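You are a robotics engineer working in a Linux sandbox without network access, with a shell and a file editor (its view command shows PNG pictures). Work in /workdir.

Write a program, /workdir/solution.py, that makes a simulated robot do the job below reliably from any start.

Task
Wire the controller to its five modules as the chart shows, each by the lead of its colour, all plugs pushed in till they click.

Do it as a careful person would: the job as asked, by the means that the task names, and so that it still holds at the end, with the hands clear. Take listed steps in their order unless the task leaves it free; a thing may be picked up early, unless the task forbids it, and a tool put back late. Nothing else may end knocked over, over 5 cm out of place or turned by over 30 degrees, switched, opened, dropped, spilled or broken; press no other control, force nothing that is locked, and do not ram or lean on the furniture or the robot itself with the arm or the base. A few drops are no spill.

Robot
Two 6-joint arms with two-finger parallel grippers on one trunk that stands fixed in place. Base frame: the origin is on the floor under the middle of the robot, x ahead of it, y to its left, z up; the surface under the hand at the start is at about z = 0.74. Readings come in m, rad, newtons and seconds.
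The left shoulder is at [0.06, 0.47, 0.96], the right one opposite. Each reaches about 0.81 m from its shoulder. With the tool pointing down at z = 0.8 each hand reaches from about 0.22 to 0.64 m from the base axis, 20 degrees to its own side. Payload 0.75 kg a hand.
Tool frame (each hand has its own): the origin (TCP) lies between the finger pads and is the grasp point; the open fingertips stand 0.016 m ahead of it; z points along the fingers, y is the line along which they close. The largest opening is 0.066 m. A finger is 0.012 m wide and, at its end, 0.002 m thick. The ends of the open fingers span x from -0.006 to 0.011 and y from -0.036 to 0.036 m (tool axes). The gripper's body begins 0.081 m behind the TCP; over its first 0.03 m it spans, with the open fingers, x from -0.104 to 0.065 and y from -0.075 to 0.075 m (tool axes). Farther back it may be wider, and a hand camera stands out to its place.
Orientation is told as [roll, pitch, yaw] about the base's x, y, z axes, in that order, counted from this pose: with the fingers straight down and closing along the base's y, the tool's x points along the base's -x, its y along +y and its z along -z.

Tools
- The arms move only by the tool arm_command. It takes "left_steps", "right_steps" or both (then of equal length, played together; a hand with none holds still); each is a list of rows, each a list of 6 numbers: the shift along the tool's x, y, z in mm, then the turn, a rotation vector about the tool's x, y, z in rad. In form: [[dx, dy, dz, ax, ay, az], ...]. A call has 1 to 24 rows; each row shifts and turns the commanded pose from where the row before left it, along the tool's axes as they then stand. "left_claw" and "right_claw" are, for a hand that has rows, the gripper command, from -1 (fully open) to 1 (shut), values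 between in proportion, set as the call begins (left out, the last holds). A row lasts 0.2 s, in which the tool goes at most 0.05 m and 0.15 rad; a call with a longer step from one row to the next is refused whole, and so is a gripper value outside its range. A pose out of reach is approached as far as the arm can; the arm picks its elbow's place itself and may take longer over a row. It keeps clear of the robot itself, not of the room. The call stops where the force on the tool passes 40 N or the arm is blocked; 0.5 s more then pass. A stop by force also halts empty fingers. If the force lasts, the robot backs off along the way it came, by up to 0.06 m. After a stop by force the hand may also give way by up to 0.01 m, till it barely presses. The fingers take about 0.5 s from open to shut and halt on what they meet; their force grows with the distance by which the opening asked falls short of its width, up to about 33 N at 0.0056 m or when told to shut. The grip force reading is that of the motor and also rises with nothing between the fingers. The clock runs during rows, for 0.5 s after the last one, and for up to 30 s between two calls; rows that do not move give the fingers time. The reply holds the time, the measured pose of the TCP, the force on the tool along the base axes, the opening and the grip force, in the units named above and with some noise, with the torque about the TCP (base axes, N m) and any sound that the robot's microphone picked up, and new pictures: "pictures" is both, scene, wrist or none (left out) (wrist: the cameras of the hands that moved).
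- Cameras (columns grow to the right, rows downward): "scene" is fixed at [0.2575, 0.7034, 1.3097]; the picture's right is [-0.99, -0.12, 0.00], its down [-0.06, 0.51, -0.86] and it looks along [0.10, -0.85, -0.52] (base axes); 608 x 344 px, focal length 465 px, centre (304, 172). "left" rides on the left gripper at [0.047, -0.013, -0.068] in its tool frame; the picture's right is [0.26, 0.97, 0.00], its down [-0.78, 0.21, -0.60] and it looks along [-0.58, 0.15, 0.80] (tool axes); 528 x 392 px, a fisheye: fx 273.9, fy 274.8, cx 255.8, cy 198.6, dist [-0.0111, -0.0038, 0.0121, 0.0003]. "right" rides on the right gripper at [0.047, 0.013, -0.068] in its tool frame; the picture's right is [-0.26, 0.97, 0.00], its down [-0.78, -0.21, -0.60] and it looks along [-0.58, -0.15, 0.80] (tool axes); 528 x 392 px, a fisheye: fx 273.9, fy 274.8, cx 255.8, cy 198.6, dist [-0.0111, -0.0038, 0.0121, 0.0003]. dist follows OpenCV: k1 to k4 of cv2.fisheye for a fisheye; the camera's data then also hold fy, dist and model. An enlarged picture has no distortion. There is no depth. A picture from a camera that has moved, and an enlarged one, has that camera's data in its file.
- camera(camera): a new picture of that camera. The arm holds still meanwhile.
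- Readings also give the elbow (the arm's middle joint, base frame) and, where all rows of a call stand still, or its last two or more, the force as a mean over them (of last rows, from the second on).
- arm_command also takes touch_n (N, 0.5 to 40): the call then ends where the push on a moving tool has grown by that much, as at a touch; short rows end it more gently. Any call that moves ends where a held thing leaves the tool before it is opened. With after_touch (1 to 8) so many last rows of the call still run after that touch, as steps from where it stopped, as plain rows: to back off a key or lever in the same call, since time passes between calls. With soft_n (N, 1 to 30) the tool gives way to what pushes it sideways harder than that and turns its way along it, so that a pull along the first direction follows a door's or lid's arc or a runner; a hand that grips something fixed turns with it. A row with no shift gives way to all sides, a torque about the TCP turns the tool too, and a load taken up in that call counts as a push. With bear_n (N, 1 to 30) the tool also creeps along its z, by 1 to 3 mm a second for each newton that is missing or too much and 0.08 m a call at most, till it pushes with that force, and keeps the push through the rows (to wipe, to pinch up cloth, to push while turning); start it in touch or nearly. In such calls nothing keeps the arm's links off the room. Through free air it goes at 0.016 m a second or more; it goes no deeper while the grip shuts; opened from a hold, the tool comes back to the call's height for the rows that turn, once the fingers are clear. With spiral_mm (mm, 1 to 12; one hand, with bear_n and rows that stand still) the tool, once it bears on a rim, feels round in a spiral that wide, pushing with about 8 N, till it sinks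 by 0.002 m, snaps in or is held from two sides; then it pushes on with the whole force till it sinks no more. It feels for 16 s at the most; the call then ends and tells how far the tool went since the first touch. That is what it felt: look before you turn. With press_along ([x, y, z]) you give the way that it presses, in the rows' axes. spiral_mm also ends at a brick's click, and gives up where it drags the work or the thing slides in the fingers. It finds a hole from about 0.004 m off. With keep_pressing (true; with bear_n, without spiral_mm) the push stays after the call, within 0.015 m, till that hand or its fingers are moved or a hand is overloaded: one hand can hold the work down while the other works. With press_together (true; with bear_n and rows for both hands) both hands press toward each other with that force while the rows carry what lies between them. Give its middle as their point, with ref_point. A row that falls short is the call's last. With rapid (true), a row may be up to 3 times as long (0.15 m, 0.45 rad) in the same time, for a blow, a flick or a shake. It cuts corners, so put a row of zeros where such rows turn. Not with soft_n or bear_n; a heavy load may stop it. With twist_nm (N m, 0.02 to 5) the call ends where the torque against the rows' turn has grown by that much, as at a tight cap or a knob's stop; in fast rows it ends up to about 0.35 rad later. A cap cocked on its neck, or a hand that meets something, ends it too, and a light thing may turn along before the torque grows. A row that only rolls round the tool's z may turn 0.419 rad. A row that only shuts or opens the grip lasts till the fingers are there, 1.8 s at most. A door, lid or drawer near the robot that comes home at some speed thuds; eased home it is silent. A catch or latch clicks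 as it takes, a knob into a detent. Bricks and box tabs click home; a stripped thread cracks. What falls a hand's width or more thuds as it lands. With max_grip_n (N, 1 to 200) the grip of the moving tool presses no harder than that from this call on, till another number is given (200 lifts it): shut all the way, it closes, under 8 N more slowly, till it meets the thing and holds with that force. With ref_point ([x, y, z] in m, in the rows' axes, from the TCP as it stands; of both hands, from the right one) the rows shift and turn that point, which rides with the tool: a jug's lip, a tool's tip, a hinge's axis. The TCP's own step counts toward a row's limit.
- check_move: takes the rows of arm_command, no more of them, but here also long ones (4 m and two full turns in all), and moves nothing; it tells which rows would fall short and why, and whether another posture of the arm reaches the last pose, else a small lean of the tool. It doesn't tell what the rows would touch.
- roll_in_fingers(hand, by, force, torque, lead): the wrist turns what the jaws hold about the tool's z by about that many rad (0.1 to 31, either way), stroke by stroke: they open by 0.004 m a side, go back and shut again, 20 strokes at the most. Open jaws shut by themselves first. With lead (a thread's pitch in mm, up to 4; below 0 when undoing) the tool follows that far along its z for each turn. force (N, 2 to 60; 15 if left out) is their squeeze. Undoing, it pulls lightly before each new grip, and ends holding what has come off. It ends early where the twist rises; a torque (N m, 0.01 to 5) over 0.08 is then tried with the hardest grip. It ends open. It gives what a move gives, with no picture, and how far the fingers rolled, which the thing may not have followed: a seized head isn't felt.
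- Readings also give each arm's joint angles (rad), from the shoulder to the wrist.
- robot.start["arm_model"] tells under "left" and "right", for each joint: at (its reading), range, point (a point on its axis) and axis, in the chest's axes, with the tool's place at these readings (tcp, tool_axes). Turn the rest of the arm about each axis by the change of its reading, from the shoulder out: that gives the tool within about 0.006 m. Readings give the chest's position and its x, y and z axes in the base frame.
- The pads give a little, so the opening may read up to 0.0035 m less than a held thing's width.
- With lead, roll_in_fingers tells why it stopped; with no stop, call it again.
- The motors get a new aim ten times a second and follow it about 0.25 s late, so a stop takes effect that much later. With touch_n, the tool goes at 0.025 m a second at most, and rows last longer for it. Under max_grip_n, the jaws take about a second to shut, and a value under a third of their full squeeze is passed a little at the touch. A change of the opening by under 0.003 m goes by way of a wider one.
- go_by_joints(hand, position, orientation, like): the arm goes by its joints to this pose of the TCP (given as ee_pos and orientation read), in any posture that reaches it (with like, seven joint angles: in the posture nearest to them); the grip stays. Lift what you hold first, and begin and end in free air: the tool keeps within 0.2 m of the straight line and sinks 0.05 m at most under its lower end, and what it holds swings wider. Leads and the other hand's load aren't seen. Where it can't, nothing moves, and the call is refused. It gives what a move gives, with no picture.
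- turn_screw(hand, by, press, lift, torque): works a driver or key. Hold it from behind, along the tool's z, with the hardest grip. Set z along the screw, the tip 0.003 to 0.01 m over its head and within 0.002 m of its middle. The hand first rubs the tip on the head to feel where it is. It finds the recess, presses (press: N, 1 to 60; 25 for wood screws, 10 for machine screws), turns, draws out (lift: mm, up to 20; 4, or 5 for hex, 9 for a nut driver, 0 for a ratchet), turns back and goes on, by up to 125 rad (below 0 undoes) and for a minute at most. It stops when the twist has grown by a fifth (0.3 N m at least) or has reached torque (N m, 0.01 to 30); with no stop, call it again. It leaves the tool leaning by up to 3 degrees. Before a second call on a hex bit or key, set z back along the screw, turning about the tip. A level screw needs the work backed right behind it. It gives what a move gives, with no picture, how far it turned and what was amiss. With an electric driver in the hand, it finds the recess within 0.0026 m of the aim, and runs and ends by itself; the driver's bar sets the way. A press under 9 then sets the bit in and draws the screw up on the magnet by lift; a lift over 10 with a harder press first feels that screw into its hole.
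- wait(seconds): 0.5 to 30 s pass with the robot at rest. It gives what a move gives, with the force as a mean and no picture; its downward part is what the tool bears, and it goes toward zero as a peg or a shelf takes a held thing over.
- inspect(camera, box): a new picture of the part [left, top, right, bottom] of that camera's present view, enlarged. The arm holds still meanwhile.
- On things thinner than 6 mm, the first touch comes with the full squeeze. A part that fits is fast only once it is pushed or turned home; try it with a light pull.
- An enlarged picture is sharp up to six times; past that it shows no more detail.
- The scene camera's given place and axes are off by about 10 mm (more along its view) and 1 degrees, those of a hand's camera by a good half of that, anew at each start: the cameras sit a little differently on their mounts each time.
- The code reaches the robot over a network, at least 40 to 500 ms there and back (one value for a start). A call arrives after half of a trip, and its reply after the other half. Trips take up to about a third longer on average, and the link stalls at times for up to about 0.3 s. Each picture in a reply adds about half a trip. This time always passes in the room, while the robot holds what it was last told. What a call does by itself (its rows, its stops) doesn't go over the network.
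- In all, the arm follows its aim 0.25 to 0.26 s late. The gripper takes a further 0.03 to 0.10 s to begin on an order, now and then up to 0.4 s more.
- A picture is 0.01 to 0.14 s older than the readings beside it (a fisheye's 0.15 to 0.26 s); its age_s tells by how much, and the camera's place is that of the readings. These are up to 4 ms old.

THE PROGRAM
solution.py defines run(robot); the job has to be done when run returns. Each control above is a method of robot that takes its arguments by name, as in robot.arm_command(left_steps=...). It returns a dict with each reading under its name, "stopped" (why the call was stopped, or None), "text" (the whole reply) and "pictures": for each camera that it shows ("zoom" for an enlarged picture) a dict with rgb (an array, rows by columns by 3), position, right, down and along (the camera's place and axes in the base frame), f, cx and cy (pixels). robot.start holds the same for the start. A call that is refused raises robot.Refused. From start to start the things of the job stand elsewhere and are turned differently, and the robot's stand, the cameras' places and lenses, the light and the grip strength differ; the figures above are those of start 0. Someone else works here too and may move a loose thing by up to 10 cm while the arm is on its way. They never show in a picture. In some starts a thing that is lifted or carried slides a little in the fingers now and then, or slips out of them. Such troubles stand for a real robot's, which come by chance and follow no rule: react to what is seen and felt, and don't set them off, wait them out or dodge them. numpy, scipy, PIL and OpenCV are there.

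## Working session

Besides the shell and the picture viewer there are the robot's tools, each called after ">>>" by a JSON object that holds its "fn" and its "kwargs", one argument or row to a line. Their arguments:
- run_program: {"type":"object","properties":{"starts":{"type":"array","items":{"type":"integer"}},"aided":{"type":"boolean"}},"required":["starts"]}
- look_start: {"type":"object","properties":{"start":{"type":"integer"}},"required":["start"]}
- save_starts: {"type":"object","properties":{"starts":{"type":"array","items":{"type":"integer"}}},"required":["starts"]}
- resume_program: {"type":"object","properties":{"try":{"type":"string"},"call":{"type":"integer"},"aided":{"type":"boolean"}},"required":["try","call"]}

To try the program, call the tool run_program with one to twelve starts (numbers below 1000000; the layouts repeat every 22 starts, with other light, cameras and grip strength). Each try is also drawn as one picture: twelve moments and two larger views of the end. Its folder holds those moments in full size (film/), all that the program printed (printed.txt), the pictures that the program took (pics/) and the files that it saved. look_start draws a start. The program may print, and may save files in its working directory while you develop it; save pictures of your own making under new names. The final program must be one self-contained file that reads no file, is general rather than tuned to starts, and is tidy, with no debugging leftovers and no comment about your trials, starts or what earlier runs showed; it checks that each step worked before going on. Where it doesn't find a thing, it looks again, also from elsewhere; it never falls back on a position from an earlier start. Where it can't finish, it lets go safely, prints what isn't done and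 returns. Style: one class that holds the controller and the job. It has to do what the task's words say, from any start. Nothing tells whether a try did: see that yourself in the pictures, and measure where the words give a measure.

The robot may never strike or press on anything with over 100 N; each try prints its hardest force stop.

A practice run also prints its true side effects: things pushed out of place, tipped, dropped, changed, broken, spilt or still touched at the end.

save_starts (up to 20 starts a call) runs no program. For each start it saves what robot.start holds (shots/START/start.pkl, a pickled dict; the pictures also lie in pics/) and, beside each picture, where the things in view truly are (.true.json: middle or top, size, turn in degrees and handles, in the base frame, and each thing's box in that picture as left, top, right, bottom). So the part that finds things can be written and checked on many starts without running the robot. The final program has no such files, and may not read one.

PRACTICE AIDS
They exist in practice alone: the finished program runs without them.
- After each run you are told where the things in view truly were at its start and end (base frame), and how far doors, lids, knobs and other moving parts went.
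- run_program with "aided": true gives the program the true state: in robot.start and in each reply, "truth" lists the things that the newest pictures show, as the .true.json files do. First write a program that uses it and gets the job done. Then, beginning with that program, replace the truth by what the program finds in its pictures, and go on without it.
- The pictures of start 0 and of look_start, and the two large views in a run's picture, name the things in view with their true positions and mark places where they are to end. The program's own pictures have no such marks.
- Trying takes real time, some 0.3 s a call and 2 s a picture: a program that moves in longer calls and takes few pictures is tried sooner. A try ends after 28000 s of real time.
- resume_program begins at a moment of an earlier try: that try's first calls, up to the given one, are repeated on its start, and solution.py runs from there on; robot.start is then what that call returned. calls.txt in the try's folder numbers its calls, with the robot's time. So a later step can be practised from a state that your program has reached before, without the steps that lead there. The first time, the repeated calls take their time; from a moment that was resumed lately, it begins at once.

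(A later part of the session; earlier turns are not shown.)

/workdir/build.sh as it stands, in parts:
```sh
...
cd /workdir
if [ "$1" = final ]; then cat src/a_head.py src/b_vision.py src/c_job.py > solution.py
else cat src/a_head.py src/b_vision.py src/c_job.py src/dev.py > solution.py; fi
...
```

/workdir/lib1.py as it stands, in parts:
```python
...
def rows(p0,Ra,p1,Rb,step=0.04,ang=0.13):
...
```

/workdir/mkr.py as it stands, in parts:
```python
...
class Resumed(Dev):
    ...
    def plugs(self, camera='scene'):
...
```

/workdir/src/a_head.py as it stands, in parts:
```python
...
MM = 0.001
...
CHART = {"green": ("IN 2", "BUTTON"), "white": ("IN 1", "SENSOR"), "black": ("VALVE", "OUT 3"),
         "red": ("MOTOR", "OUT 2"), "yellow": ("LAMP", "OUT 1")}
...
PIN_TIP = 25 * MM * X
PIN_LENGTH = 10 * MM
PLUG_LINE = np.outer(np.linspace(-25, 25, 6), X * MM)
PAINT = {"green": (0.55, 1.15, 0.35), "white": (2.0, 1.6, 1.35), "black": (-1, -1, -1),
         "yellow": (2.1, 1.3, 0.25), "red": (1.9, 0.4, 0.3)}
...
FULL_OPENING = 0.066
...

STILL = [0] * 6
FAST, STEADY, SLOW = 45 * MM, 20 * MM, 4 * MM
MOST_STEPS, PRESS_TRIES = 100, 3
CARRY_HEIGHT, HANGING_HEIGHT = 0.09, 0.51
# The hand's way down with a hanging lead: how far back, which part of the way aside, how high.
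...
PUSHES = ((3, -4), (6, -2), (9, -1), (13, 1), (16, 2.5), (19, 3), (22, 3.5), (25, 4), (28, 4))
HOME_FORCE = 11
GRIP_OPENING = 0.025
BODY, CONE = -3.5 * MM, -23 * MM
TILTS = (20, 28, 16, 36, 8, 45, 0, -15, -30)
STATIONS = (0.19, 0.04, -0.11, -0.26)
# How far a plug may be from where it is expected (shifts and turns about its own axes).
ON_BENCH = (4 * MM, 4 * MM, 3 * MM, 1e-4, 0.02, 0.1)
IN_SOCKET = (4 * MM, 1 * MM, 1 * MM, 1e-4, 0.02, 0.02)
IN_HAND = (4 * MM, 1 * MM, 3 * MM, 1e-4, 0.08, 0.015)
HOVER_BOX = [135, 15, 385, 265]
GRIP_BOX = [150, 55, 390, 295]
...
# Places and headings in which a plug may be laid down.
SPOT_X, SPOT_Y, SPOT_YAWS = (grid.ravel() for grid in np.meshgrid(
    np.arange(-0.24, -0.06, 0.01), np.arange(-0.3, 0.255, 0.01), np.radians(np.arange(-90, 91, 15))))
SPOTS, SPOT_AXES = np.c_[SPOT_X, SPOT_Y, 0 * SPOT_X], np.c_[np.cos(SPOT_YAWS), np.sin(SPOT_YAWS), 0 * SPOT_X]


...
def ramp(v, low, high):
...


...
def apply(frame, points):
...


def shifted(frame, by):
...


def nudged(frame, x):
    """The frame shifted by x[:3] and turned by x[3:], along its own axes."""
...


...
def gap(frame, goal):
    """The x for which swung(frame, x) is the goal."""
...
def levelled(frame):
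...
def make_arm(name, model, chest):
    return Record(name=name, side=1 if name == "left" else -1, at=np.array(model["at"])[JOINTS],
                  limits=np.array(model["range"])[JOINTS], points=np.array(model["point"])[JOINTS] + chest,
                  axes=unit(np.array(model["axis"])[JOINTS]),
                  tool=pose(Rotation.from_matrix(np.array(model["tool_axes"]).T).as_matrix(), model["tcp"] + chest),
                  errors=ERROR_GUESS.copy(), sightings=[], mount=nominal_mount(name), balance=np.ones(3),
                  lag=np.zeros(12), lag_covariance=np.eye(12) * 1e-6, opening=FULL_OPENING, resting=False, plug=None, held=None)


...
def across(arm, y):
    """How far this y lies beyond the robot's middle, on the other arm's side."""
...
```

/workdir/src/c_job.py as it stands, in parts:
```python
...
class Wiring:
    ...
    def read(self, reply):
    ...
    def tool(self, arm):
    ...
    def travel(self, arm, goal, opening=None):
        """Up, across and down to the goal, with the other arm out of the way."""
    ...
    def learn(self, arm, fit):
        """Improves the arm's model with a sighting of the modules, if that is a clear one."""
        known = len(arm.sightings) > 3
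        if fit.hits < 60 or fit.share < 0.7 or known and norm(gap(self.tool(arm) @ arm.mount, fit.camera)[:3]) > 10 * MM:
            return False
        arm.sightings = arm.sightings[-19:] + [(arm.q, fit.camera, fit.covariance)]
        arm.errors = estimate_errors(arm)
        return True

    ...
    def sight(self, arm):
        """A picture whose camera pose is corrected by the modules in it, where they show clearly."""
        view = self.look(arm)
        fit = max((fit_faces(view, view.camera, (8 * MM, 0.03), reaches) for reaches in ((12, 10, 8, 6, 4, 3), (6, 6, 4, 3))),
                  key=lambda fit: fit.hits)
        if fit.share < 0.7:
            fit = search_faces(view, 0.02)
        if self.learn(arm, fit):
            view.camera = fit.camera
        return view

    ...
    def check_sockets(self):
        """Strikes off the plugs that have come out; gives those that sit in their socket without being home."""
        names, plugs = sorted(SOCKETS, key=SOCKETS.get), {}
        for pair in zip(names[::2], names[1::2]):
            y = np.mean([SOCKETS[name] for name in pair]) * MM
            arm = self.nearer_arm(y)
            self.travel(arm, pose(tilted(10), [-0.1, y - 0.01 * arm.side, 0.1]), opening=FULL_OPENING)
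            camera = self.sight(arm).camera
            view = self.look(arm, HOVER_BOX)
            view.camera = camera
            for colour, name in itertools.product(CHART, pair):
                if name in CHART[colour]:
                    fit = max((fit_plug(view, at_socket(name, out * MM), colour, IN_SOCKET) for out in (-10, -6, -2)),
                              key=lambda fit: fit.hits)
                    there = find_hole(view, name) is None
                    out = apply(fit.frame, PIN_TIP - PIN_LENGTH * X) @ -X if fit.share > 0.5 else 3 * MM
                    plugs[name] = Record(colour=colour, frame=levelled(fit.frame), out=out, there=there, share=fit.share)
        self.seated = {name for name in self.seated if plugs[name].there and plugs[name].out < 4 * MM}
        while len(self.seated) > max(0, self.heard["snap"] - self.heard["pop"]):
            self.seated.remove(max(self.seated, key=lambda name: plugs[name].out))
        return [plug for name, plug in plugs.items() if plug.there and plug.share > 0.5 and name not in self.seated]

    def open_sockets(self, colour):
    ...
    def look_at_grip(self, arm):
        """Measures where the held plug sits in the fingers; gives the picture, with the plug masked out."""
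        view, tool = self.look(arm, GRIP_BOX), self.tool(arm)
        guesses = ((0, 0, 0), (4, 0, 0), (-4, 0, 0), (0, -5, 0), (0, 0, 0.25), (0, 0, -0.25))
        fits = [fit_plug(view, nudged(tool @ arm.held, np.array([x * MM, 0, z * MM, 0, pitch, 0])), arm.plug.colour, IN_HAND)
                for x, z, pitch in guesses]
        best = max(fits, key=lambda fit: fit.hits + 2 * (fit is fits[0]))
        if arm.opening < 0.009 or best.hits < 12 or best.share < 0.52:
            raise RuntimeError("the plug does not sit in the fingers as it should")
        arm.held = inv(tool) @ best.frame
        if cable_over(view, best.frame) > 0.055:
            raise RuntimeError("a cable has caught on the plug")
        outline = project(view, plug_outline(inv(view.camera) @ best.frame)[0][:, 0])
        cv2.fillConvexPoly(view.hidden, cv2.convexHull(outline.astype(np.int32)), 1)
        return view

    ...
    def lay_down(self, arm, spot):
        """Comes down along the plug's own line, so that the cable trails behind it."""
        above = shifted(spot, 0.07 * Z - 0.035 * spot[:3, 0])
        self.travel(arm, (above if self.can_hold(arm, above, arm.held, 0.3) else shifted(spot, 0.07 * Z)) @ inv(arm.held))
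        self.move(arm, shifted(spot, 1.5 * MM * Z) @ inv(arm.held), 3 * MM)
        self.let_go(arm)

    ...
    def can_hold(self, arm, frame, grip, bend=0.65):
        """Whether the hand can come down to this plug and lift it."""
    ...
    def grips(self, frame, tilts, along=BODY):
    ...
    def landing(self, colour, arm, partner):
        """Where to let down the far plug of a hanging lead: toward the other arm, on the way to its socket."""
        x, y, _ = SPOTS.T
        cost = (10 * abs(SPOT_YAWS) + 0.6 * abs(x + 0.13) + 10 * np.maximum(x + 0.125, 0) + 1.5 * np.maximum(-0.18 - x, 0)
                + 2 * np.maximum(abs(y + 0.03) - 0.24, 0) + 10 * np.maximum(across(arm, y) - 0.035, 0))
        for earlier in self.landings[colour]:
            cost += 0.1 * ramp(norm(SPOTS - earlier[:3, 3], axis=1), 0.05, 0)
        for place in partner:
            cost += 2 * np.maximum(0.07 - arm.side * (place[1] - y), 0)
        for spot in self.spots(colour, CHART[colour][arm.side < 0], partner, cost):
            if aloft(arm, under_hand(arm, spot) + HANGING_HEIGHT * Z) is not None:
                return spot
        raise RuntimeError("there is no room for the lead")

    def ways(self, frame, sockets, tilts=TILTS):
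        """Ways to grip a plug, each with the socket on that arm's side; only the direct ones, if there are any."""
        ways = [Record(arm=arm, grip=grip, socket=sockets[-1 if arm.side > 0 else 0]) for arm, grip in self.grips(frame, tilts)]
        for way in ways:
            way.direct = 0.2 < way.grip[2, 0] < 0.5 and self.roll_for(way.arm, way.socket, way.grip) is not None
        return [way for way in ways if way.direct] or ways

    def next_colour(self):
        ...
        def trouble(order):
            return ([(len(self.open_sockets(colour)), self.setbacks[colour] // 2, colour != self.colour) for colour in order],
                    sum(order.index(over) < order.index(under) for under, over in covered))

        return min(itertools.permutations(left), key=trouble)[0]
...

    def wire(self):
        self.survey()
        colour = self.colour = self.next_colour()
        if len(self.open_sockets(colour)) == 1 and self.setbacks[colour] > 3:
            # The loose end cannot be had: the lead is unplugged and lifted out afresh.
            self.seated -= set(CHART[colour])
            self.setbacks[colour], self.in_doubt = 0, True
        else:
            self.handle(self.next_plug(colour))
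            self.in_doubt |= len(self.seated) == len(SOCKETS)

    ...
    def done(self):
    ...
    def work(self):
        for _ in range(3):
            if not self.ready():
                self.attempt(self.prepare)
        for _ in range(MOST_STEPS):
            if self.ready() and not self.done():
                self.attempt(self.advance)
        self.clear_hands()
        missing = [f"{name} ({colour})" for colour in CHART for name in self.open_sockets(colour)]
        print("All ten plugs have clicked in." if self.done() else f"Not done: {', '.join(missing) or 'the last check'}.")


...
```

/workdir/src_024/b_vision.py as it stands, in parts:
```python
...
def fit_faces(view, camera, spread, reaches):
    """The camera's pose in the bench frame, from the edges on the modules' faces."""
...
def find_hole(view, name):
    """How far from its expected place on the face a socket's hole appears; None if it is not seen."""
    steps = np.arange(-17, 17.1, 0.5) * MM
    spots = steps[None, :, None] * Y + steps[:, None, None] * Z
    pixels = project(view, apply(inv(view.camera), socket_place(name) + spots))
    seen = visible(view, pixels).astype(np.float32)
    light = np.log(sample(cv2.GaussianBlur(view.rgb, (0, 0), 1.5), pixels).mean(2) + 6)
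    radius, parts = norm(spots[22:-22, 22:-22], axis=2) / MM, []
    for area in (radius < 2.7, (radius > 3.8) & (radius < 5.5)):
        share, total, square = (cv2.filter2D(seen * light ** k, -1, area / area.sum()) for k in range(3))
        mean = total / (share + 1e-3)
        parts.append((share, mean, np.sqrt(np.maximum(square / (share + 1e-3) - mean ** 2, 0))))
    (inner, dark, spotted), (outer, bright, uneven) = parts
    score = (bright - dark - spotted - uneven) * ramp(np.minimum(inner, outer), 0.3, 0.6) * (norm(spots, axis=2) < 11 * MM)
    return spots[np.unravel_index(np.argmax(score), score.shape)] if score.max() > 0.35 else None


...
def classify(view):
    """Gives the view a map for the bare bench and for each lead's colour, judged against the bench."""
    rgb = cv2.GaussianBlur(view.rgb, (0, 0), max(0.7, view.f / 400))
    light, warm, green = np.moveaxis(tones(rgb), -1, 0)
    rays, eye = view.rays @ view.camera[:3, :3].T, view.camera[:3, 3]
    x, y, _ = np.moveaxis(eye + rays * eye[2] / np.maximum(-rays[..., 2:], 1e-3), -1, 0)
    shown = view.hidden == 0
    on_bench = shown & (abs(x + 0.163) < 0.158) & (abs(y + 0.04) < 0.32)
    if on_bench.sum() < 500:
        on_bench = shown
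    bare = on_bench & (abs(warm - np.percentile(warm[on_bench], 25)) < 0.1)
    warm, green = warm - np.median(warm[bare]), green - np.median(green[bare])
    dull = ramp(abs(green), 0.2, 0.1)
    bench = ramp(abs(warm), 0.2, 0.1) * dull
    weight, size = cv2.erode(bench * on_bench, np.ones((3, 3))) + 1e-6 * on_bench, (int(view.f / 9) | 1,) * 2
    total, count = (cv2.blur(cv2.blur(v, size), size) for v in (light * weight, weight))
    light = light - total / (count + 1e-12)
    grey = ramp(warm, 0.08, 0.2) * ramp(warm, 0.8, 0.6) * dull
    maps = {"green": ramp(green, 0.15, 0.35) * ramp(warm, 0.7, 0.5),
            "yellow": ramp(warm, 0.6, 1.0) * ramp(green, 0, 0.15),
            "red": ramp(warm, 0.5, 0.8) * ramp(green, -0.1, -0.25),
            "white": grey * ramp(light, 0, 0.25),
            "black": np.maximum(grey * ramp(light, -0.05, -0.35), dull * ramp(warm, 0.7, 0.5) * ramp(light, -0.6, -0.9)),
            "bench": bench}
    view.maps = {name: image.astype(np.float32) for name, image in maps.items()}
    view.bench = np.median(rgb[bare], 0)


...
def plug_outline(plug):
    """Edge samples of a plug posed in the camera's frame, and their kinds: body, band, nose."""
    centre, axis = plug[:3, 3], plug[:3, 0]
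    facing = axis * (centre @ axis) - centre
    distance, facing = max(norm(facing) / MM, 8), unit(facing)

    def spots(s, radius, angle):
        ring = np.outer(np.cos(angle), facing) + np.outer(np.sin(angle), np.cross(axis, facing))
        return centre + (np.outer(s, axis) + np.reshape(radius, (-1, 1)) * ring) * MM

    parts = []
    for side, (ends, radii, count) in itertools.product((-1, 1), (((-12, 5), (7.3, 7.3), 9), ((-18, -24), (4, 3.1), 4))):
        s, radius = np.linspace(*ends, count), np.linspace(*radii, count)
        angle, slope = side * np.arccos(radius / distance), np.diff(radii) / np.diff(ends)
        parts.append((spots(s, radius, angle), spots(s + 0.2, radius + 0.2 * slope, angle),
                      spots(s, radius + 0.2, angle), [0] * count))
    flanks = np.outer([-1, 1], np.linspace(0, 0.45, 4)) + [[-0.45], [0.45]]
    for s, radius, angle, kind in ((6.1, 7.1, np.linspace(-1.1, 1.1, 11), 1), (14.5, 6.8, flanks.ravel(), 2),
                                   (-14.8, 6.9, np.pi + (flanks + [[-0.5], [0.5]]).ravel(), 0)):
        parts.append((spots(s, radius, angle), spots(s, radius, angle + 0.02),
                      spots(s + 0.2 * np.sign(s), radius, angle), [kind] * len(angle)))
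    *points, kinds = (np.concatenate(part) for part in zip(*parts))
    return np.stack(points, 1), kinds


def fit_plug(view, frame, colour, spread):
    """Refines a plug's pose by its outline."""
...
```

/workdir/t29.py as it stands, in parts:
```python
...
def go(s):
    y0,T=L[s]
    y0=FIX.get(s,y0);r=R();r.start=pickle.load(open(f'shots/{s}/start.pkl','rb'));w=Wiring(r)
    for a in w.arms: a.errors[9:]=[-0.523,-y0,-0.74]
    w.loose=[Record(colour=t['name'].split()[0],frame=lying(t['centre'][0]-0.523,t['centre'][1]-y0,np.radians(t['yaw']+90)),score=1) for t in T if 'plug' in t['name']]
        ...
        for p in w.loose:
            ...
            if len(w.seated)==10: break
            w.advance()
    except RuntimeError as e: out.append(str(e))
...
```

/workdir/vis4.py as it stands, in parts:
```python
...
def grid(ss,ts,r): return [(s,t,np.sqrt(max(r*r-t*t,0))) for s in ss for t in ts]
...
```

```bash
cd /workdir && python3 - <<'E'
def edit(p, pairs):
    s=open(p).read()
    for a,b in pairs:
        assert s.count(a)==1,(p,s.count(a),a)
        s=s.replace(a,b)
    open(p,'w').write(s)
edit('src/a_head.py',[
('''                  lag=np.zeros(12), lag_covariance=np.eye(12) * 1e-6, opening=FULL_OPENING, resting=False, plug=None, held=None)''',
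'''                  lag=np.zeros(12), lag_covariance=np.eye(12) * 1e-6,
                  opening=FULL_OPENING, resting=False, plug=None, held=None)'''),
('''SPOT_X, SPOT_Y, SPOT_YAWS = (grid.ravel() for grid in np.meshgrid(
    np.arange(-0.24, -0.06, 0.01), np.arange(-0.3, 0.255, 0.01), np.radians(np.arange(-90, 91, 15))))
SPOTS, SPOT_AXES = np.c_[SPOT_X, SPOT_Y, 0 * SPOT_X], np.c_[np.cos(SPOT_YAWS), np.sin(SPOT_YAWS), 0 * SPOT_X]
''','''SPOT_GRID = np.stack(np.meshgrid(np.arange(-0.24, -0.06, 0.01), np.arange(-0.3, 0.255, 0.01),
                                 np.radians(np.arange(-90, 91, 15))), -1).reshape(-1, 3)
SPOTS, SPOT_YAWS = SPOT_GRID * [1, 1, 0], SPOT_GRID[:, 2]
SPOT_AXES = np.outer(np.cos(SPOT_YAWS), X) + np.outer(np.sin(SPOT_YAWS), Y)
'''),
('''PAINT = {"green"''','''# How each lead's colour differs from the bench, and the direction of plain brightness (red, green, blue).
PAINT = {"green"'''),
('''STILL = [0] * 6
FAST, STEADY, SLOW = 45 * MM, 20 * MM, 4 * MM
MOST_STEPS, PRESS_TRIES = 100, 3
CARRY_HEIGHT''','''# Moves: a row that stands still, and the lengths of rows.
STILL = [0] * 6
FAST, STEADY, SLOW = 45 * MM, 20 * MM, 4 * MM
CARRY_HEIGHT'''),
('''HOME_FORCE = 11
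GRIP_OPENING = 0.025
BODY, CONE = -3.5 * MM, -23 * MM
TILTS = (20, 28, 16, 36, 8, 45, 0, -15, -30)
STATIONS = (0.19, 0.04, -0.11, -0.26)
''','''HOME_FORCE = 11
MOST_STEPS, PRESS_TRIES = 100, 3
# Grips: the fingers' opening, their places along a plug, and their tilts in degrees from best to worst.
GRIP_OPENING = 0.025
BODY, CONE = -3.5 * MM, -23 * MM
TILTS = (20, 28, 16, 36, 8, 45, 0, -15, -30)

# The y of the places from which the bench is surveyed.
STATIONS = (0.19, 0.04, -0.11, -0.26)
'''),
('''HOVER_BOX = [135''','''# The parts of a wrist picture that are enlarged: below the hovering fingers, and between them.
HOVER_BOX = [135'''),
])
edit('src/b_vision.py',[
('''    score = (bright - dark - spotted - uneven) * ramp(np.minimum(inner, outer), 0.3, 0.6) * (norm(spots, axis=2) < 11 * MM)
''','''    score = (bright - dark - spotted - uneven) * ramp(np.minimum(inner, outer), 0.3, 0.6)
    score *= norm(spots, axis=2) < 11 * MM
'''),
('''    maps = {"green": ramp''','''    very_dark = dull * ramp(warm, 0.7, 0.5) * ramp(light, -0.6, -0.9)
    maps = {"green": ramp'''),
('''np.maximum(grey * ramp(light, -0.05, -0.35), dull * ramp(warm, 0.7, 0.5) * ramp(light, -0.6, -0.9)),''','''np.maximum(grey * ramp(light, -0.05, -0.35), very_dark),'''),
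('''    parts = []
    for side, (ends, radii, count) in itertools.product((-1, 1), (((-12, 5), (7.3, 7.3), 9), ((-18, -24), (4, 3.1), 4))):
''','''    parts, body, cone = [], ((-12, 5), (7.3, 7.3), 9), ((-18, -24), (4, 3.1), 4)
    for side, (ends, radii, count) in itertools.product((-1, 1), (body, cone)):
'''),
])
edit('src/c_job.py',[
('''        known = len(arm.sightings) > 3
        if fit.hits < 60 or fit.share < 0.7 or known and norm(gap(self.tool(arm) @ arm.mount, fit.camera)[:3]) > 10 * MM:
''','''        unlikely = len(arm.sightings) > 3 and norm(gap(self.tool(arm) @ arm.mount, fit.camera)[:3]) > 10 * MM
        if fit.hits < 60 or fit.share < 0.7 or unlikely:
'''),
('''        fit = max((fit_faces(view, view.camera, (8 * MM, 0.03), reaches) for reaches in ((12, 10, 8, 6, 4, 3), (6, 6, 4, 3))),
                  key=lambda fit: fit.hits)
''','''        fit = max((fit_faces(view, view.camera, (8 * MM, 0.03), reaches)
                   for reaches in ((12, 10, 8, 6, 4, 3), (6, 6, 4, 3))), key=lambda fit: fit.hits)
'''),
('''                    there = find_hole(view, name) is None
                    out = apply(fit.frame, PIN_TIP - PIN_LENGTH * X) @ -X if fit.share > 0.5 else 3 * MM
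                    plugs[name] = Record(colour=colour, frame=levelled(fit.frame), out=out, there=there, share=fit.share)
''','''                    out = apply(fit.frame, PIN_TIP - PIN_LENGTH * X) @ -X if fit.share > 0.5 else 3 * MM
                    plugs[name] = Record(colour=colour, frame=levelled(fit.frame), out=out, share=fit.share,
                                         there=find_hole(view, name) is None)
'''),
('''        fits = [fit_plug(view, nudged(tool @ arm.held, np.array([x * MM, 0, z * MM, 0, pitch, 0])), arm.plug.colour, IN_HAND)
                for x, z, pitch in guesses]
''','''        frames = [nudged(tool @ arm.held, np.array([x * MM, 0, z * MM, 0, pitch, 0])) for x, z, pitch in guesses]
        fits = [fit_plug(view, frame, arm.plug.colour, IN_HAND) for frame in frames]
'''),
('''        self.travel(arm, (above if self.can_hold(arm, above, arm.held, 0.3) else shifted(spot, 0.07 * Z)) @ inv(arm.held))
''','''        if not self.can_hold(arm, above, arm.held, 0.3):
            above = shifted(spot, 0.07 * Z)
        self.travel(arm, above @ inv(arm.held))
'''),
('''        cost = (10 * abs(SPOT_YAWS) + 0.6 * abs(x + 0.13) + 10 * np.maximum(x + 0.125, 0) + 1.5 * np.maximum(-0.18 - x, 0)
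                + 2 * np.maximum(abs(y + 0.03) - 0.24, 0) + 10 * np.maximum(across(arm, y) - 0.035, 0))
''','''        cost = (0.6 * abs(x + 0.13) + 10 * np.maximum(x + 0.125, 0) + 1.5 * np.maximum(-0.18 - x, 0)
                + 2 * np.maximum(abs(y + 0.03) - 0.24, 0) + 10 * np.maximum(across(arm, y) - 0.035, 0)
                + 10 * abs(SPOT_YAWS))
'''),
('''        ways = [Record(arm=arm, grip=grip, socket=sockets[-1 if arm.side > 0 else 0]) for arm, grip in self.grips(frame, tilts)]
''','''        ways = [Record(arm=arm, grip=grip, socket=sockets[-1 if arm.side > 0 else 0])
                for arm, grip in self.grips(frame, tilts)]
'''),
('''            return ([(len(self.open_sockets(colour)), self.setbacks[colour] // 2, colour != self.colour) for colour in order],
                    sum(order.index(over) < order.index(under) for under, over in covered))
''','''            ranks = [(len(self.open_sockets(colour)), self.setbacks[colour] // 2, colour != self.colour)
                     for colour in order]
            return ranks, sum(order.index(over) < order.index(under) for under, over in covered)
'''),
('''        missing = [f"{name} ({colour})" for colour in CHART for name in self.open_sockets(colour)]
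        print("All ten plugs have clicked in." if self.done() else f"Not done: {', '.join(missing) or 'the last check'}.")
''','''        missing = ", ".join(f"{name} ({colour})" for colour in CHART for name in self.open_sockets(colour))
        print("All ten plugs have clicked in." if self.done() else f"Not done: {missing or 'the last check'}.")
'''),
('''    def wire(self):
''','''    def wire(self):
        """Surveys the bench and handles one plug."""
'''),
])
E
sh build.sh && awk 'length>120{print FILENAME":"FNR": "length}' src/a_head.py src/b_vision.py src/c_job.py; sed -i 's/w.advance()/w.wire()/' t29.py;  OMP_NUM_THREADS=1 python3 t29.py | cut -c1-200 | head -5
```

```text
0 0.04 |wr^(-180,-60) w>(-140,-190,-15) |wl^(-210,0) SENS IN1 |br^(-170,-80) VALV OUT3r12 |rl^(-130,-70) OUT2r24 MOTO |yl^(-130,-70) OUT1r12 LAMP |gl^(-130,40) BUTT IN2 5s
1 0.14 |gl^(-130,60) BUTT IN2 |wl^(-130,80) SENS IN1 |br^(-130,-110) VALVr24 OUT3r12 |rl^(-130,-170) OUT2 MOTO |yl^(-130,-170) y>(-130,-80) |yl^(-180,-170) OUT1 LAMP 6s
2 0.09 |wl^(-170,-10) SENS IN1 |br^(-170,-70) VALVr12 OUT3r24 |rl^(-130,-120) OUT2r12 MOTO |yl^(-130,-120) OUT1 LAMP |gl^(-130,40) BUTT IN2 5s
3 -0.01 |wr^(-230,40) w>(-120,-100) |wl^(-180,80) SENS IN1 |br^(-130,-100) VALV OUT3 |rr^(-130,-40) MOTO OUT2r12 |yl^(-130,-20) OUT1r24 LAMP |gl^(-130,40) BUTT IN2r12 6s
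4 0.04 |gl^(-130,70) BUTT IN2 |wr^(-200,-10) w>(-130,-120) |wl^(-130,80) SENS IN1 |br^(-180,-90) VALV OUT3r12 |rl^(-130,-70) OUT2r24 MOTO |yl^(-130,-70) OUT1r12 LAMP 6s
```

>>> {"fn": "run_program", "kwargs": {
  "starts": [88,89,90,93,95,96,97,99,100,102,106,108]
}}

```text
start 88: the program ran to its end; ended at 1887 s after 1090 calls; force stops 0; side effects: none; picture: runs/028_start88/film.png
truly, at the start (base frame, m): green lead middle [0.272, 0.11, 0.743]; green plug middle [0.382, 0.143, 0.747], turned -87.0 degrees; green plug middle [0.385, 0.089, 0.747], turned -87.0 degrees; white lead middle [0.28, -0.12, 0.745]; white plug middle [0.392, -0.094, 0.747], turned -86.0 degrees; white plug middle [0.391, -0.147, 0.747], turned -91.0 degrees; black lead middle [0.352, -0.089, 0.744]; black plug middle [0.465, -0.058, 0.747], turned -87.0 degrees; black plug middle [0.463, -0.114, 0.747], turned -88.0 degrees; yellow lead middle [0.37, 0.191, 0.743]; yellow plug middle [0.478, 0.167, 0.747], turned -109.0 degrees; yellow plug middle [0.461, 0.115, 0.747], turned -109.0 degrees; red lead middle [0.333, -0.039, 0.744]; red plug middle [0.411, 0.046, 0.747], turned -58.0 degrees; red plug middle [0.441, 0.0, 0.747], turned -57.0 degrees; top cover middle [0.433, -0.355, 0.747], turned -90.0 degrees
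truly, at the end (base frame, m): green lead middle [0.272, 0.111, 0.743]; green plug middle [0.383, 0.141, 0.748], turned -90.0 degrees; green plug middle [0.385, 0.09, 0.748], turned -88.0 degrees; white lead middle [0.405, 0.168, 0.759]; white plug middle [0.507, 0.12, 0.781], turned 99.0 degrees; white plug middle [0.507, 0.19, 0.781], turned 89.0 degrees; black lead middle [0.427, -0.113, 0.772]; black plug middle [0.508, -0.108, 0.781], turned -90.0 degrees; black plug middle [0.508, -0.04, 0.782], turned -89.0 degrees; yellow lead middle [0.412, -0.031, 0.765]; yellow plug middle [0.508, 0.04, 0.782], turned -89.0 degrees; yellow plug middle [0.507, -0.132, 0.758], turned -87.0 degrees; red lead middle [0.414, -0.124, 0.764]; red plug middle [0.506, -0.001, 0.782], turned -87.0 degrees; red plug middle [0.508, -0.232, 0.782], turned -90.0 degrees; divider disc middle [0.348, -0.38, 0.747], turned -90.0 degrees
dev cap
seated 7 {'snap': 11, 'pop': 4} setbacks 14 2633s

start 89: the program ran to its end; ended at 985 s after 633 calls; force stops 0; side effects: none; picture: runs/028_start89/film.png
truly, at the start (base frame, m): green lead middle [0.325, 0.248, 0.743]; green plug middle [0.442, 0.254, 0.747], turned -107.0 degrees; green plug middle [0.426, 0.202, 0.747], turned -107.0 degrees; white lead middle [0.341, 0.014, 0.743]; white plug middle [0.452, 0.044, 0.747], turned -88.0 degrees; white plug middle [0.453, -0.01, 0.747], turned -88.0 degrees; black lead middle [0.378, -0.131, 0.743]; black plug middle [0.466, -0.056, 0.747], turned -63.0 degrees; black plug middle [0.49, -0.104, 0.747], turned -63.0 degrees; yellow lead middle [0.27, 0.353, 0.743]; yellow plug middle [0.383, 0.333, 0.747], turned -114.0 degrees; yellow plug middle [0.362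, 0.283, 0.747], turned -114.0 degrees; red lead middle [0.359, 0.168, 0.743]; red plug middle [0.472, 0.145, 0.747], turned -115.0 degrees; red plug middle [0.449, 0.096, 0.747], turned -115.0 degrees; top cover middle [0.433, -0.255, 0.747], turned -90.0 degrees
truly, at the end (base frame, m): green lead middle [0.41, 0.264, 0.768]; green plug middle [0.508, 0.18, 0.782], turned 91.0 degrees; green plug middle [0.508, 0.355, 0.782], turned -90.0 degrees; white lead middle [0.398, 0.256, 0.771]; white plug middle [0.507, 0.22, 0.781], turned 90.0 degrees; white plug middle [0.508, 0.29, 0.782], turned -90.0 degrees; black lead middle [0.399, 0.028, 0.758]; black plug middle [0.508, 0.06, 0.782], turned -90.0 degrees; black plug middle [0.508, -0.007, 0.782], turned -91.0 degrees; yellow lead middle [0.41, 0.037, 0.763]; yellow plug middle [0.508, 0.14, 0.782], turned -89.0 degrees; yellow plug middle [0.508, -0.069, 0.782], turned -91.0 degrees; red lead middle [0.436, -0.015, 0.767]; red plug middle [0.508, -0.132, 0.782], turned -90.0 degrees; red plug middle [0.508, 0.1, 0.782], turned -89.0 degrees; lamp core middle [0.343, -0.355, 0.752], turned -90.0 degrees
All ten plugs have clicked in.
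seated 10 {'snap': 10, 'pop': 0} setbacks 0 1402s

start 90: the program ran to its end; ended at 1879 s after 1096 calls; force stops 0; side effects: none; picture: runs/028_start90/film.png
truly, at the start (base frame, m): green lead middle [0.264, 0.183, 0.743]; green plug middle [0.379, 0.187, 0.747], turned -102.0 degrees; green plug middle [0.368, 0.134, 0.747], turned -102.0 degrees; white lead middle [0.302, -0.094, 0.743]; white plug middle [0.386, -0.015, 0.747], turned -60.0 degrees; white plug middle [0.413, -0.063, 0.747], turned -60.0 degrees; black lead middle [0.38, -0.191, 0.743]; black plug middle [0.492, -0.165, 0.747], turned -91.0 degrees; black plug middle [0.492, -0.22, 0.747], turned -91.0 degrees; yellow lead middle [0.379, 0.315, 0.743]; yellow plug middle [0.492, 0.294, 0.747], turned -115.0 degrees; yellow plug middle [0.47, 0.244, 0.747], turned -115.0 degrees; red lead middle [0.345, 0.047, 0.743]; red plug middle [0.46, 0.059, 0.747], turned -98.0 degrees; red plug middle [0.452, 0.005, 0.747], turned -98.0 degrees; top cover middle [0.433, -0.305, 0.747], turned -90.0 degrees
truly, at the end (base frame, m): green lead middle [0.405, 0.223, 0.769]; green plug middle [0.508, 0.305, 0.782], turned 91.0 degrees; green plug middle [0.508, 0.131, 0.782], turned -91.0 degrees; white lead middle [0.399, 0.206, 0.761]; white plug middle [0.507, 0.24, 0.781], turned -91.0 degrees; white plug middle [0.507, 0.17, 0.781], turned -89.0 degrees; black lead middle [0.399, -0.022, 0.76]; black plug middle [0.507, 0.009, 0.781], turned -88.0 degrees; black plug middle [0.508, -0.058, 0.782], turned -90.0 degrees; yellow lead middle [0.413, -0.009, 0.764]; yellow plug middle [0.508, 0.09, 0.782], turned -89.0 degrees; yellow plug middle [0.507, -0.12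, 0.781], turned 74.0 degrees; red lead middle [0.415, -0.066, 0.76]; red plug middle [0.508, 0.05, 0.782], turned -90.0 degrees; red plug middle [0.508, -0.182, 0.782], turned -92.0 degrees; lamp core middle [0.343, -0.405, 0.752], turned -90.0 degrees
All ten plugs have clicked in.
seated 10 {'snap': 13, 'pop': 3} setbacks 9 2472s

start 93: the program ran to its end; ended at 1265 s after 770 calls; force stops 0; side effects: none; picture: runs/028_start93/film.png
truly, at the start (base frame, m): green lead middle [0.364, 0.194, 0.743]; green plug middle [0.478, 0.178, 0.747], turned -112.0 degrees; green plug middle [0.458, 0.128, 0.747], turned -112.0 degrees; white lead middle [0.328, -0.056, 0.745]; white plug middle [0.432, -0.006, 0.747], turned -78.0 degrees; white plug middle [0.443, -0.059, 0.747], turned -80.0 degrees; black lead middle [0.398, -0.094, 0.743]; black plug middle [0.503, -0.141, 0.747], turned -128.0 degrees; black plug middle [0.47, -0.184, 0.747], turned -128.0 degrees; yellow lead middle [0.321, 0.292, 0.743]; yellow plug middle [0.434, 0.314, 0.747], turned -93.0 degrees; yellow plug middle [0.431, 0.26, 0.747], turned -93.0 degrees; red lead middle [0.357, 0.066, 0.743]; red plug middle [0.471, 0.086, 0.747], turned -94.0 degrees; red plug middle [0.467, 0.032, 0.747], turned -94.0 degrees; divider disc middle [0.348, -0.33, 0.747], turned -90.0 degrees
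truly, at the end (base frame, m): green lead middle [0.409, 0.21, 0.769]; green plug middle [0.507, 0.13, 0.781], turned 94.0 degrees; green plug middle [0.508, 0.305, 0.781], turned -89.0 degrees; white lead middle [0.401, 0.201, 0.763]; white plug middle [0.508, 0.24, 0.782], turned -90.0 degrees; white plug middle [0.507, 0.169, 0.781], turned -87.0 degrees; black lead middle [0.401, -0.021, 0.756]; black plug middle [0.508, 0.01, 0.781], turned -89.0 degrees; black plug middle [0.508, -0.058, 0.782], turned -90.0 degrees; yellow lead middle [0.411, -0.007, 0.764]; yellow plug middle [0.508, 0.09, 0.782], turned 90.0 degrees; yellow plug middle [0.508, -0.12, 0.781], turned -90.0 degrees; red lead middle [0.434, -0.065, 0.766]; red plug middle [0.507, -0.181, 0.781], turned -94.0 degrees; red plug middle [0.508, 0.049, 0.782], turned -88.0 degrees; lamp core middle [0.343, -0.405, 0.752], turned -90.0 degrees
All ten plugs have clicked in.
seated 10 {'snap': 11, 'pop': 1} setbacks 4 1738s

start 95: the program ran to its end; ended at 1148 s after 703 calls; force stops 0; side effects: none; picture: runs/028_start95/film.png
truly, at the start (base frame, m): green lead middle [0.358, 0.079, 0.743]; green plug middle [0.455, 0.142, 0.747], turned -71.0 degrees; green plug middle [0.473, 0.091, 0.747], turned -71.0 degrees; white lead middle [0.353, -0.097, 0.743]; white plug middle [0.466, -0.071, 0.747], turned -88.0 degrees; white plug middle [0.463, -0.119, 0.747], turned -97.0 degrees; black lead middle [0.345, -0.156, 0.744]; black plug middle [0.455, -0.189, 0.747], turned -114.0 degrees; black plug middle [0.43, -0.231, 0.747], turned -120.0 degrees; yellow lead middle [0.296, 0.163, 0.743]; yellow plug middle [0.369, 0.252, 0.747], turned -53.0 degrees;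 yellow plug middle [0.401, 0.208, 0.747], turned -53.0 degrees; red lead middle [0.328, -0.008, 0.743]; red plug middle [0.441, 0.017, 0.747], turned -91.0 degrees; red plug middle [0.439, -0.037, 0.747], turned -91.0 degrees; top cover middle [0.433, -0.355, 0.747], turned -90.0 degrees
truly, at the end (base frame, m): green lead middle [0.406, 0.166, 0.761]; green plug middle [0.508, 0.08, 0.781], turned 91.0 degrees; green plug middle [0.508, 0.255, 0.781], turned -90.0 degrees; white lead middle [0.398, 0.156, 0.769]; white plug middle [0.508, 0.12, 0.782], turned 91.0 degrees; white plug middle [0.508, 0.19, 0.781], turned 90.0 degrees; black lead middle [0.41, -0.092, 0.767]; black plug middle [0.508, -0.04, 0.782], turned -90.0 degrees; black plug middle [0.508, -0.108, 0.782], turned -90.0 degrees; yellow lead middle [0.415, -0.069, 0.761]; yellow plug middle [0.507, 0.039, 0.782], turned -88.0 degrees; yellow plug middle [0.507, -0.169, 0.781], turned -93.0 degrees; red lead middle [0.415, -0.108, 0.772]; red plug middle [0.508, 0.0, 0.782], turned -90.0 degrees; red plug middle [0.508, -0.232, 0.782], turned -91.0 degrees; divider disc middle [0.348, -0.38, 0.747], turned -90.0 degrees
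All ten plugs have clicked in.
seated 10 {'snap': 10, 'pop': 0} setbacks 3 1690s

start 96: the program ran to its end; ended at 1142 s after 624 calls; force stops 0; side effects: none; picture: runs/028_start96/film.png
truly, at the start (base frame, m): green lead middle [0.278, 0.063, 0.743]; green plug middle [0.391, 0.084, 0.747], turned -93.0 degrees; green plug middle [0.388, 0.03, 0.747], turned -93.0 degrees; white lead middle [0.317, -0.172, 0.743]; white plug middle [0.425, -0.132, 0.747], turned -84.0 degrees; white plug middle [0.431, -0.186, 0.747], turned -84.0 degrees; black lead middle [0.306, -0.27, 0.743]; black plug middle [0.42, -0.266, 0.747], turned -102.0 degrees; black plug middle [0.41, -0.319, 0.747], turned -102.0 degrees; yellow lead middle [0.287, 0.229, 0.743]; yellow plug middle [0.402, 0.222, 0.747], turned -107.0 degrees; yellow plug middle [0.386, 0.17, 0.747], turned -107.0 degrees; red lead middle [0.364, -0.05, 0.743]; red plug middle [0.47, -0.005, 0.747], turned -81.0 degrees; red plug middle [0.478, -0.059, 0.747], turned -81.0 degrees; divider disc middle [0.348, -0.43, 0.747], turned -90.0 degrees
truly, at the end (base frame, m): green lead middle [0.406, 0.115, 0.77]; green plug middle [0.508, 0.03, 0.781], turned 91.0 degrees; green plug middle [0.508, 0.205, 0.782], turned -90.0 degrees; white lead middle [0.402, 0.115, 0.769]; white plug middle [0.508, 0.07, 0.781], turned 92.0 degrees; white plug middle [0.508, 0.14, 0.782], turned 90.0 degrees; black lead middle [0.401, -0.136, 0.757]; black plug middle [0.508, -0.09, 0.782], turned -90.0 degrees; black plug middle [0.507, -0.158, 0.781], turned -90.0 degrees; yellow lead middle [0.427, -0.115, 0.772]; yellow plug middle [0.507, -0.22, 0.781], turned -91.0 degrees; yellow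 plug middle [0.508, -0.01, 0.782], turned -90.0 degrees; red lead middle [0.417, -0.162, 0.764]; red plug middle [0.507, -0.282, 0.781], turned -90.0 degrees; red plug middle [0.507, -0.05, 0.781], turned 89.0 degrees; divider disc middle [0.348, -0.43, 0.747], turned -90.0 degrees
All ten plugs have clicked in.
seated 10 {'snap': 10, 'pop': 0} setbacks 0 1533s

start 97: the program ran to its end; ended at 997 s after 614 calls; force stops 0; side effects: none; picture: runs/028_start97/film.png
truly, at the start (base frame, m): green lead middle [0.383, 0.214, 0.743]; green plug middle [0.497, 0.196, 0.747], turned -113.0 degrees; green plug middle [0.476, 0.147, 0.747], turned -113.0 degrees; white lead middle [0.299, 0.004, 0.743]; white plug middle [0.413, -0.011, 0.747], turned -111.0 degrees; white plug middle [0.393, -0.061, 0.747], turned -111.0 degrees; black lead middle [0.266, -0.141, 0.743]; black plug middle [0.377, -0.11, 0.747], turned -88.0 degrees; black plug middle [0.379, -0.164, 0.747], turned -88.0 degrees; yellow lead middle [0.282, 0.26, 0.744]; yellow plug middle [0.395, 0.279, 0.747], turned -94.0 degrees; yellow plug middle [0.392, 0.225, 0.748], turned -94.0 degrees; red lead middle [0.352, 0.095, 0.743]; red plug middle [0.467, 0.096, 0.747], turned -103.0 degrees; red plug middle [0.455, 0.043, 0.747], turned -103.0 degrees; divider disc middle [0.348, -0.33, 0.747], turned -90.0 degrees
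truly, at the end (base frame, m): green lead middle [0.407, 0.211, 0.766]; green plug middle [0.508, 0.13, 0.781], turned 91.0 degrees; green plug middle [0.507, 0.305, 0.781], turned -89.0 degrees; white lead middle [0.405, 0.21, 0.762]; white plug middle [0.507, 0.17, 0.781], turned -89.0 degrees; white plug middle [0.508, 0.24, 0.782], turned -89.0 degrees; black lead middle [0.4, -0.032, 0.758]; black plug middle [0.508, 0.01, 0.782], turned -90.0 degrees; black plug middle [0.508, -0.057, 0.782], turned -91.0 degrees; yellow lead middle [0.41, -0.014, 0.763]; yellow plug middle [0.508, 0.09, 0.782], turned -89.0 degrees; yellow plug middle [0.508, -0.119, 0.782], turned -91.0 degrees; red lead middle [0.414, -0.067, 0.765]; red plug middle [0.508, 0.05, 0.782], turned -88.0 degrees; red plug middle [0.508, -0.182, 0.782], turned -90.0 degrees; lamp core middle [0.343, -0.405, 0.752], turned -90.0 degrees
All ten plugs have clicked in.
seated 10 {'snap': 10, 'pop': 0} setbacks 0 1438s

start 99: the program ran to its end; ended at 1801 s after 1132 calls; force stops 0; side effects: none; picture: runs/028_start99/film.png
truly, at the start (base frame, m): green lead middle [0.294, 0.148, 0.743]; green plug middle [0.408, 0.139, 0.747], turned -108.0 degrees; green plug middle [0.391, 0.087, 0.747], turned -108.0 degrees; white lead middle [0.273, -0.134, 0.743]; white plug middle [0.376, -0.082, 0.747], turned -76.0 degrees; white plug middle [0.387, -0.134, 0.747], turned -81.0 degrees; black lead middle [0.261, -0.2, 0.744]; black plug middle [0.372, -0.184, 0.747], turned -93.0 degrees; black plug middle [0.372, -0.24, 0.747], turned -98.0 degrees; yellow lead middle [0.319, 0.242, 0.743]; yellow plug middle [0.43, 0.27, 0.747], turned -90.0 degrees; yellow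 plug middle [0.43, 0.216, 0.747], turned -90.0 degrees; red lead middle [0.295, -0.013, 0.743]; red plug middle [0.397, 0.039, 0.747], turned -77.0 degrees; red plug middle [0.41, -0.014, 0.747], turned -77.0 degrees; top cover middle [0.383, -0.355, 0.747], turned -90.0 degrees
truly, at the end (base frame, m): green lead middle [0.358, 0.167, 0.765]; green plug middle [0.458, 0.255, 0.782], turned -89.0 degrees; green plug middle [0.458, 0.08, 0.782], turned -90.0 degrees; white lead middle [0.359, 0.159, 0.779]; white plug middle [0.458, 0.19, 0.782], turned 97.0 degrees; white plug middle [0.458, 0.12, 0.782], turned 91.0 degrees; black lead middle [0.349, -0.071, 0.759]; black plug middle [0.458, -0.04, 0.782], turned -91.0 degrees; black plug middle [0.458, -0.108, 0.782], turned -90.0 degrees; yellow lead middle [0.36, -0.067, 0.769]; yellow plug middle [0.458, -0.169, 0.781], turned 90.0 degrees; yellow plug middle [0.458, 0.04, 0.782], turned -89.0 degrees; red lead middle [0.398, -0.121, 0.774]; red plug middle [0.458, -0.232, 0.782], turned -91.0 degrees; red plug middle [0.458, 0.0, 0.782], turned 90.0 degrees; divider disc middle [0.298, -0.38, 0.747], turned -90.0 degrees
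truly, parts that move: door lever turns from 0 (shut) to 40 (open) degrees: -0 at the start, -0 to -0 on the way, -0 at the end
All ten plugs have clicked in.
seated 10 {'snap': 12, 'pop': 2} setbacks 9 2388s

start 100: the program ran to its end; ended at 1215 s after 776 calls; force stops 1, the hardest at 48 N; side effects: none; picture: runs/028_start100/film.png
truly, at the start (base frame, m): green lead middle [0.28, 0.081, 0.743]; green plug middle [0.394, 0.097, 0.747], turned -96.0 degrees; green plug middle [0.388, 0.043, 0.747], turned -96.0 degrees; white lead middle [0.277, -0.102, 0.745]; white plug middle [0.389, -0.125, 0.747], turned -114.0 degrees; white plug middle [0.366, -0.174, 0.747], turned -115.0 degrees; black lead middle [0.355, -0.323, 0.743]; black plug middle [0.443, -0.249, 0.747], turned -64.0 degrees; black plug middle [0.467, -0.298, 0.747], turned -64.0 degrees; yellow lead middle [0.304, 0.231, 0.743]; yellow plug middle [0.412, 0.189, 0.747], turned -125.0 degrees; yellow plug middle [0.38, 0.145, 0.747], turned -125.0 degrees; red lead middle [0.357, -0.078, 0.743]; red plug middle [0.459, -0.026, 0.747], turned -76.0 degrees; red plug middle [0.472, -0.078, 0.747], turned -76.0 degrees; top cover middle [0.433, -0.405, 0.747], turned -90.0 degrees
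truly, at the end (base frame, m): green lead middle [0.408, 0.111, 0.768]; green plug middle [0.507, 0.029, 0.781], turned 92.0 degrees; green plug middle [0.508, 0.205, 0.782], turned -89.0 degrees; white lead middle [0.399, 0.101, 0.765]; white plug middle [0.507, 0.07, 0.781], turned 91.0 degrees; white plug middle [0.508, 0.14, 0.782], turned 91.0 degrees; black lead middle [0.4, -0.126, 0.759]; black plug middle [0.508, -0.09, 0.782], turned -91.0 degrees; black plug middle [0.508, -0.158, 0.782], turned -91.0 degrees; yellow lead middle [0.426, -0.112, 0.778]; yellow plug middle [0.507, -0.219, 0.781], turned 100.0 degrees; yellow plug middle [0.507, -0.01, 0.781], turned 92.0 degrees; red lead middle [0.417, -0.161, 0.767]; red plug middle [0.507, -0.282, 0.781], turned -90.0 degrees; red plug middle [0.507, -0.049, 0.781], turned 88.0 degrees; divider disc middle [0.348, -0.43, 0.747], turned -90.0 degrees
All ten plugs have clicked in.
seated 10 {'snap': 10, 'pop': 0} setbacks 3 1722s

start 102: the program ran to its end; ended at 1353 s after 836 calls; force stops 1, the hardest at 42 N; side effects: none; picture: runs/028_start102/film.png
truly, at the start (base frame, m): green lead middle [0.294, 0.223, 0.743]; green plug middle [0.407, 0.2, 0.747], turned -115.0 degrees; green plug middle [0.384, 0.151, 0.747], turned -115.0 degrees; white lead middle [0.289, -0.08, 0.743]; white plug middle [0.395, -0.038, 0.747], turned -82.0 degrees; white plug middle [0.403, -0.091, 0.747], turned -82.0 degrees; black lead middle [0.279, -0.165, 0.743]; black plug middle [0.389, -0.129, 0.747], turned -85.0 degrees; black plug middle [0.393, -0.183, 0.747], turned -85.0 degrees; yellow lead middle [0.318, 0.373, 0.739]; yellow plug middle [0.426, 0.333, 0.747],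 turned -125.0 degrees; yellow plug middle [0.395, 0.289, 0.747], turned -125.0 degrees; red lead middle [0.355, 0.123, 0.743]; red plug middle [0.471, 0.104, 0.747], turned -122.0 degrees; red plug middle [0.443, 0.058, 0.747], turned -122.0 degrees; top cover middle [0.433, -0.305, 0.747], turned -90.0 degrees
truly, at the end (base frame, m): green lead middle [0.406, 0.216, 0.759]; green plug middle [0.508, 0.305, 0.782], turned -90.0 degrees; green plug middle [0.508, 0.13, 0.782], turned -89.0 degrees; white lead middle [0.466, 0.167, 0.778]; white plug middle [0.508, 0.17, 0.781], turned -88.0 degrees; white plug middle [0.508, 0.24, 0.782], turned -89.0 degrees; black lead middle [0.4, -0.024, 0.759]; black plug middle [0.508, 0.01, 0.782], turned -90.0 degrees; black plug middle [0.508, -0.058, 0.782], turned -90.0 degrees; yellow lead middle [0.409, -0.015, 0.765]; yellow plug middle [0.508, 0.09, 0.782], turned -90.0 degrees; yellow plug middle [0.507, -0.12, 0.781], turned -90.0 degrees; red lead middle [0.417, -0.067, 0.766]; red plug middle [0.508, -0.182, 0.782], turned 90.0 degrees; red plug middle [0.508, 0.05, 0.782], turned -90.0 degrees; lamp core middle [0.343, -0.405, 0.752], turned -90.0 degrees
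All ten plugs have clicked in.
seated 10 {'snap': 10, 'pop': 0} setbacks 6 1852s

start 106: the program ran to its end; ended at 1019 s after 646 calls; force stops 0; side effects: none; picture: runs/028_start106/film.png
truly, at the start (base frame, m): green lead middle [0.303, 0.22, 0.743]; green plug middle [0.418, 0.208, 0.747], turned -109.0 degrees; green plug middle [0.4, 0.157, 0.747], turned -109.0 degrees; white lead middle [0.353, -0.034, 0.743]; white plug middle [0.467, -0.022, 0.747], turned -98.0 degrees; white plug middle [0.46, -0.075, 0.747], turned -98.0 degrees; black lead middle [0.282, -0.177, 0.743]; black plug middle [0.38, -0.118, 0.747], turned -72.0 degrees; black plug middle [0.397, -0.17, 0.747], turned -72.0 degrees; yellow lead middle [0.3, 0.344, 0.743]; yellow plug middle [0.415, 0.331, 0.747], turned -110.0 degrees; yellow plug middle [0.396, 0.28, 0.747], turned -110.0 degrees; red lead middle [0.355, 0.101, 0.743]; red plug middle [0.469, 0.084, 0.747], turned -112.0 degrees; red plug middle [0.449, 0.034, 0.747], turned -112.0 degrees; top cover middle [0.433, -0.305, 0.747], turned -90.0 degrees
truly, at the end (base frame, m): green lead middle [0.423, 0.218, 0.76]; green plug middle [0.508, 0.13, 0.781], turned -89.0 degrees; green plug middle [0.508, 0.305, 0.781], turned -89.0 degrees; white lead middle [0.4, 0.213, 0.759]; white plug middle [0.507, 0.24, 0.781], turned -89.0 degrees; white plug middle [0.508, 0.17, 0.782], turned -90.0 degrees; black lead middle [0.411, -0.054, 0.762]; black plug middle [0.507, 0.009, 0.782], turned -87.0 degrees; black plug middle [0.508, -0.058, 0.781], turned -90.0 degrees; yellow lead middle [0.413, -0.019, 0.775]; yellow plug middle [0.508, -0.12, 0.781], turned 91.0 degrees; yellow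 plug middle [0.507, 0.089, 0.782], turned -88.0 degrees; red lead middle [0.42, -0.08, 0.768]; red plug middle [0.508, 0.05, 0.782], turned -89.0 degrees; red plug middle [0.508, -0.182, 0.781], turned -90.0 degrees; lamp core middle [0.343, -0.405, 0.752], turned -90.0 degrees
All ten plugs have clicked in.
seated 10 {'snap': 10, 'pop': 0} setbacks 1 1516s

start 108: the program ran to its end; ended at 1381 s after 702 calls; force stops 0; side effects: none; picture: runs/028_start108/film.png
truly, at the start (base frame, m): green lead middle [0.282, 0.155, 0.743]; green plug middle [0.393, 0.185, 0.747], turned -88.0 degrees; green plug middle [0.394, 0.131, 0.747], turned -88.0 degrees; white lead middle [0.314, -0.015, 0.743]; white plug middle [0.428, -0.002, 0.747], turned -97.0 degrees; white plug middle [0.421, -0.056, 0.747], turned -97.0 degrees; black lead middle [0.255, -0.116, 0.743]; black plug middle [0.368, -0.093, 0.747], turned -92.0 degrees; black plug middle [0.366, -0.147, 0.747], turned -92.0 degrees; yellow lead middle [0.312, 0.322, 0.743]; yellow plug middle [0.425, 0.303, 0.747], turned -114.0 degrees; yellow plug middle [0.404, 0.253, 0.747], turned -114.0 degrees; red lead middle [0.32, 0.059, 0.743]; red plug middle [0.429, 0.095, 0.747], turned -85.0 degrees; red plug middle [0.433, 0.041, 0.747], turned -85.0 degrees; top cover middle [0.433, -0.305, 0.747], turned -90.0 degrees
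truly, at the end (base frame, m): green lead middle [0.282, 0.155, 0.743]; green plug middle [0.393, 0.185, 0.748], turned -88.0 degrees; green plug middle [0.394, 0.131, 0.747], turned -88.0 degrees; white lead middle [0.399, 0.206, 0.759]; white plug middle [0.508, 0.24, 0.782], turned -90.0 degrees; white plug middle [0.507, 0.17, 0.781], turned -89.0 degrees; black lead middle [0.255, -0.116, 0.743]; black plug middle [0.368, -0.093, 0.747], turned -92.0 degrees; black plug middle [0.366, -0.147, 0.747], turned -92.0 degrees; yellow lead middle [0.362, 0.083, 0.754]; yellow plug middle [0.508, 0.09, 0.781], turned -89.0 degrees; yellow plug middle [0.405, -0.005, 0.748], turned -101.0 degrees; red lead middle [0.293, 0.079, 0.745]; red plug middle [0.412, 0.049, 0.748], turned -100.0 degrees; red plug middle [0.335, -0.031, 0.748], turned -149.0 degrees; lamp core middle [0.343, -0.405, 0.752], turned -90.0 degrees
dev cap
seated 3 {'snap': 5, 'pop': 2} setbacks 14 1650s
```

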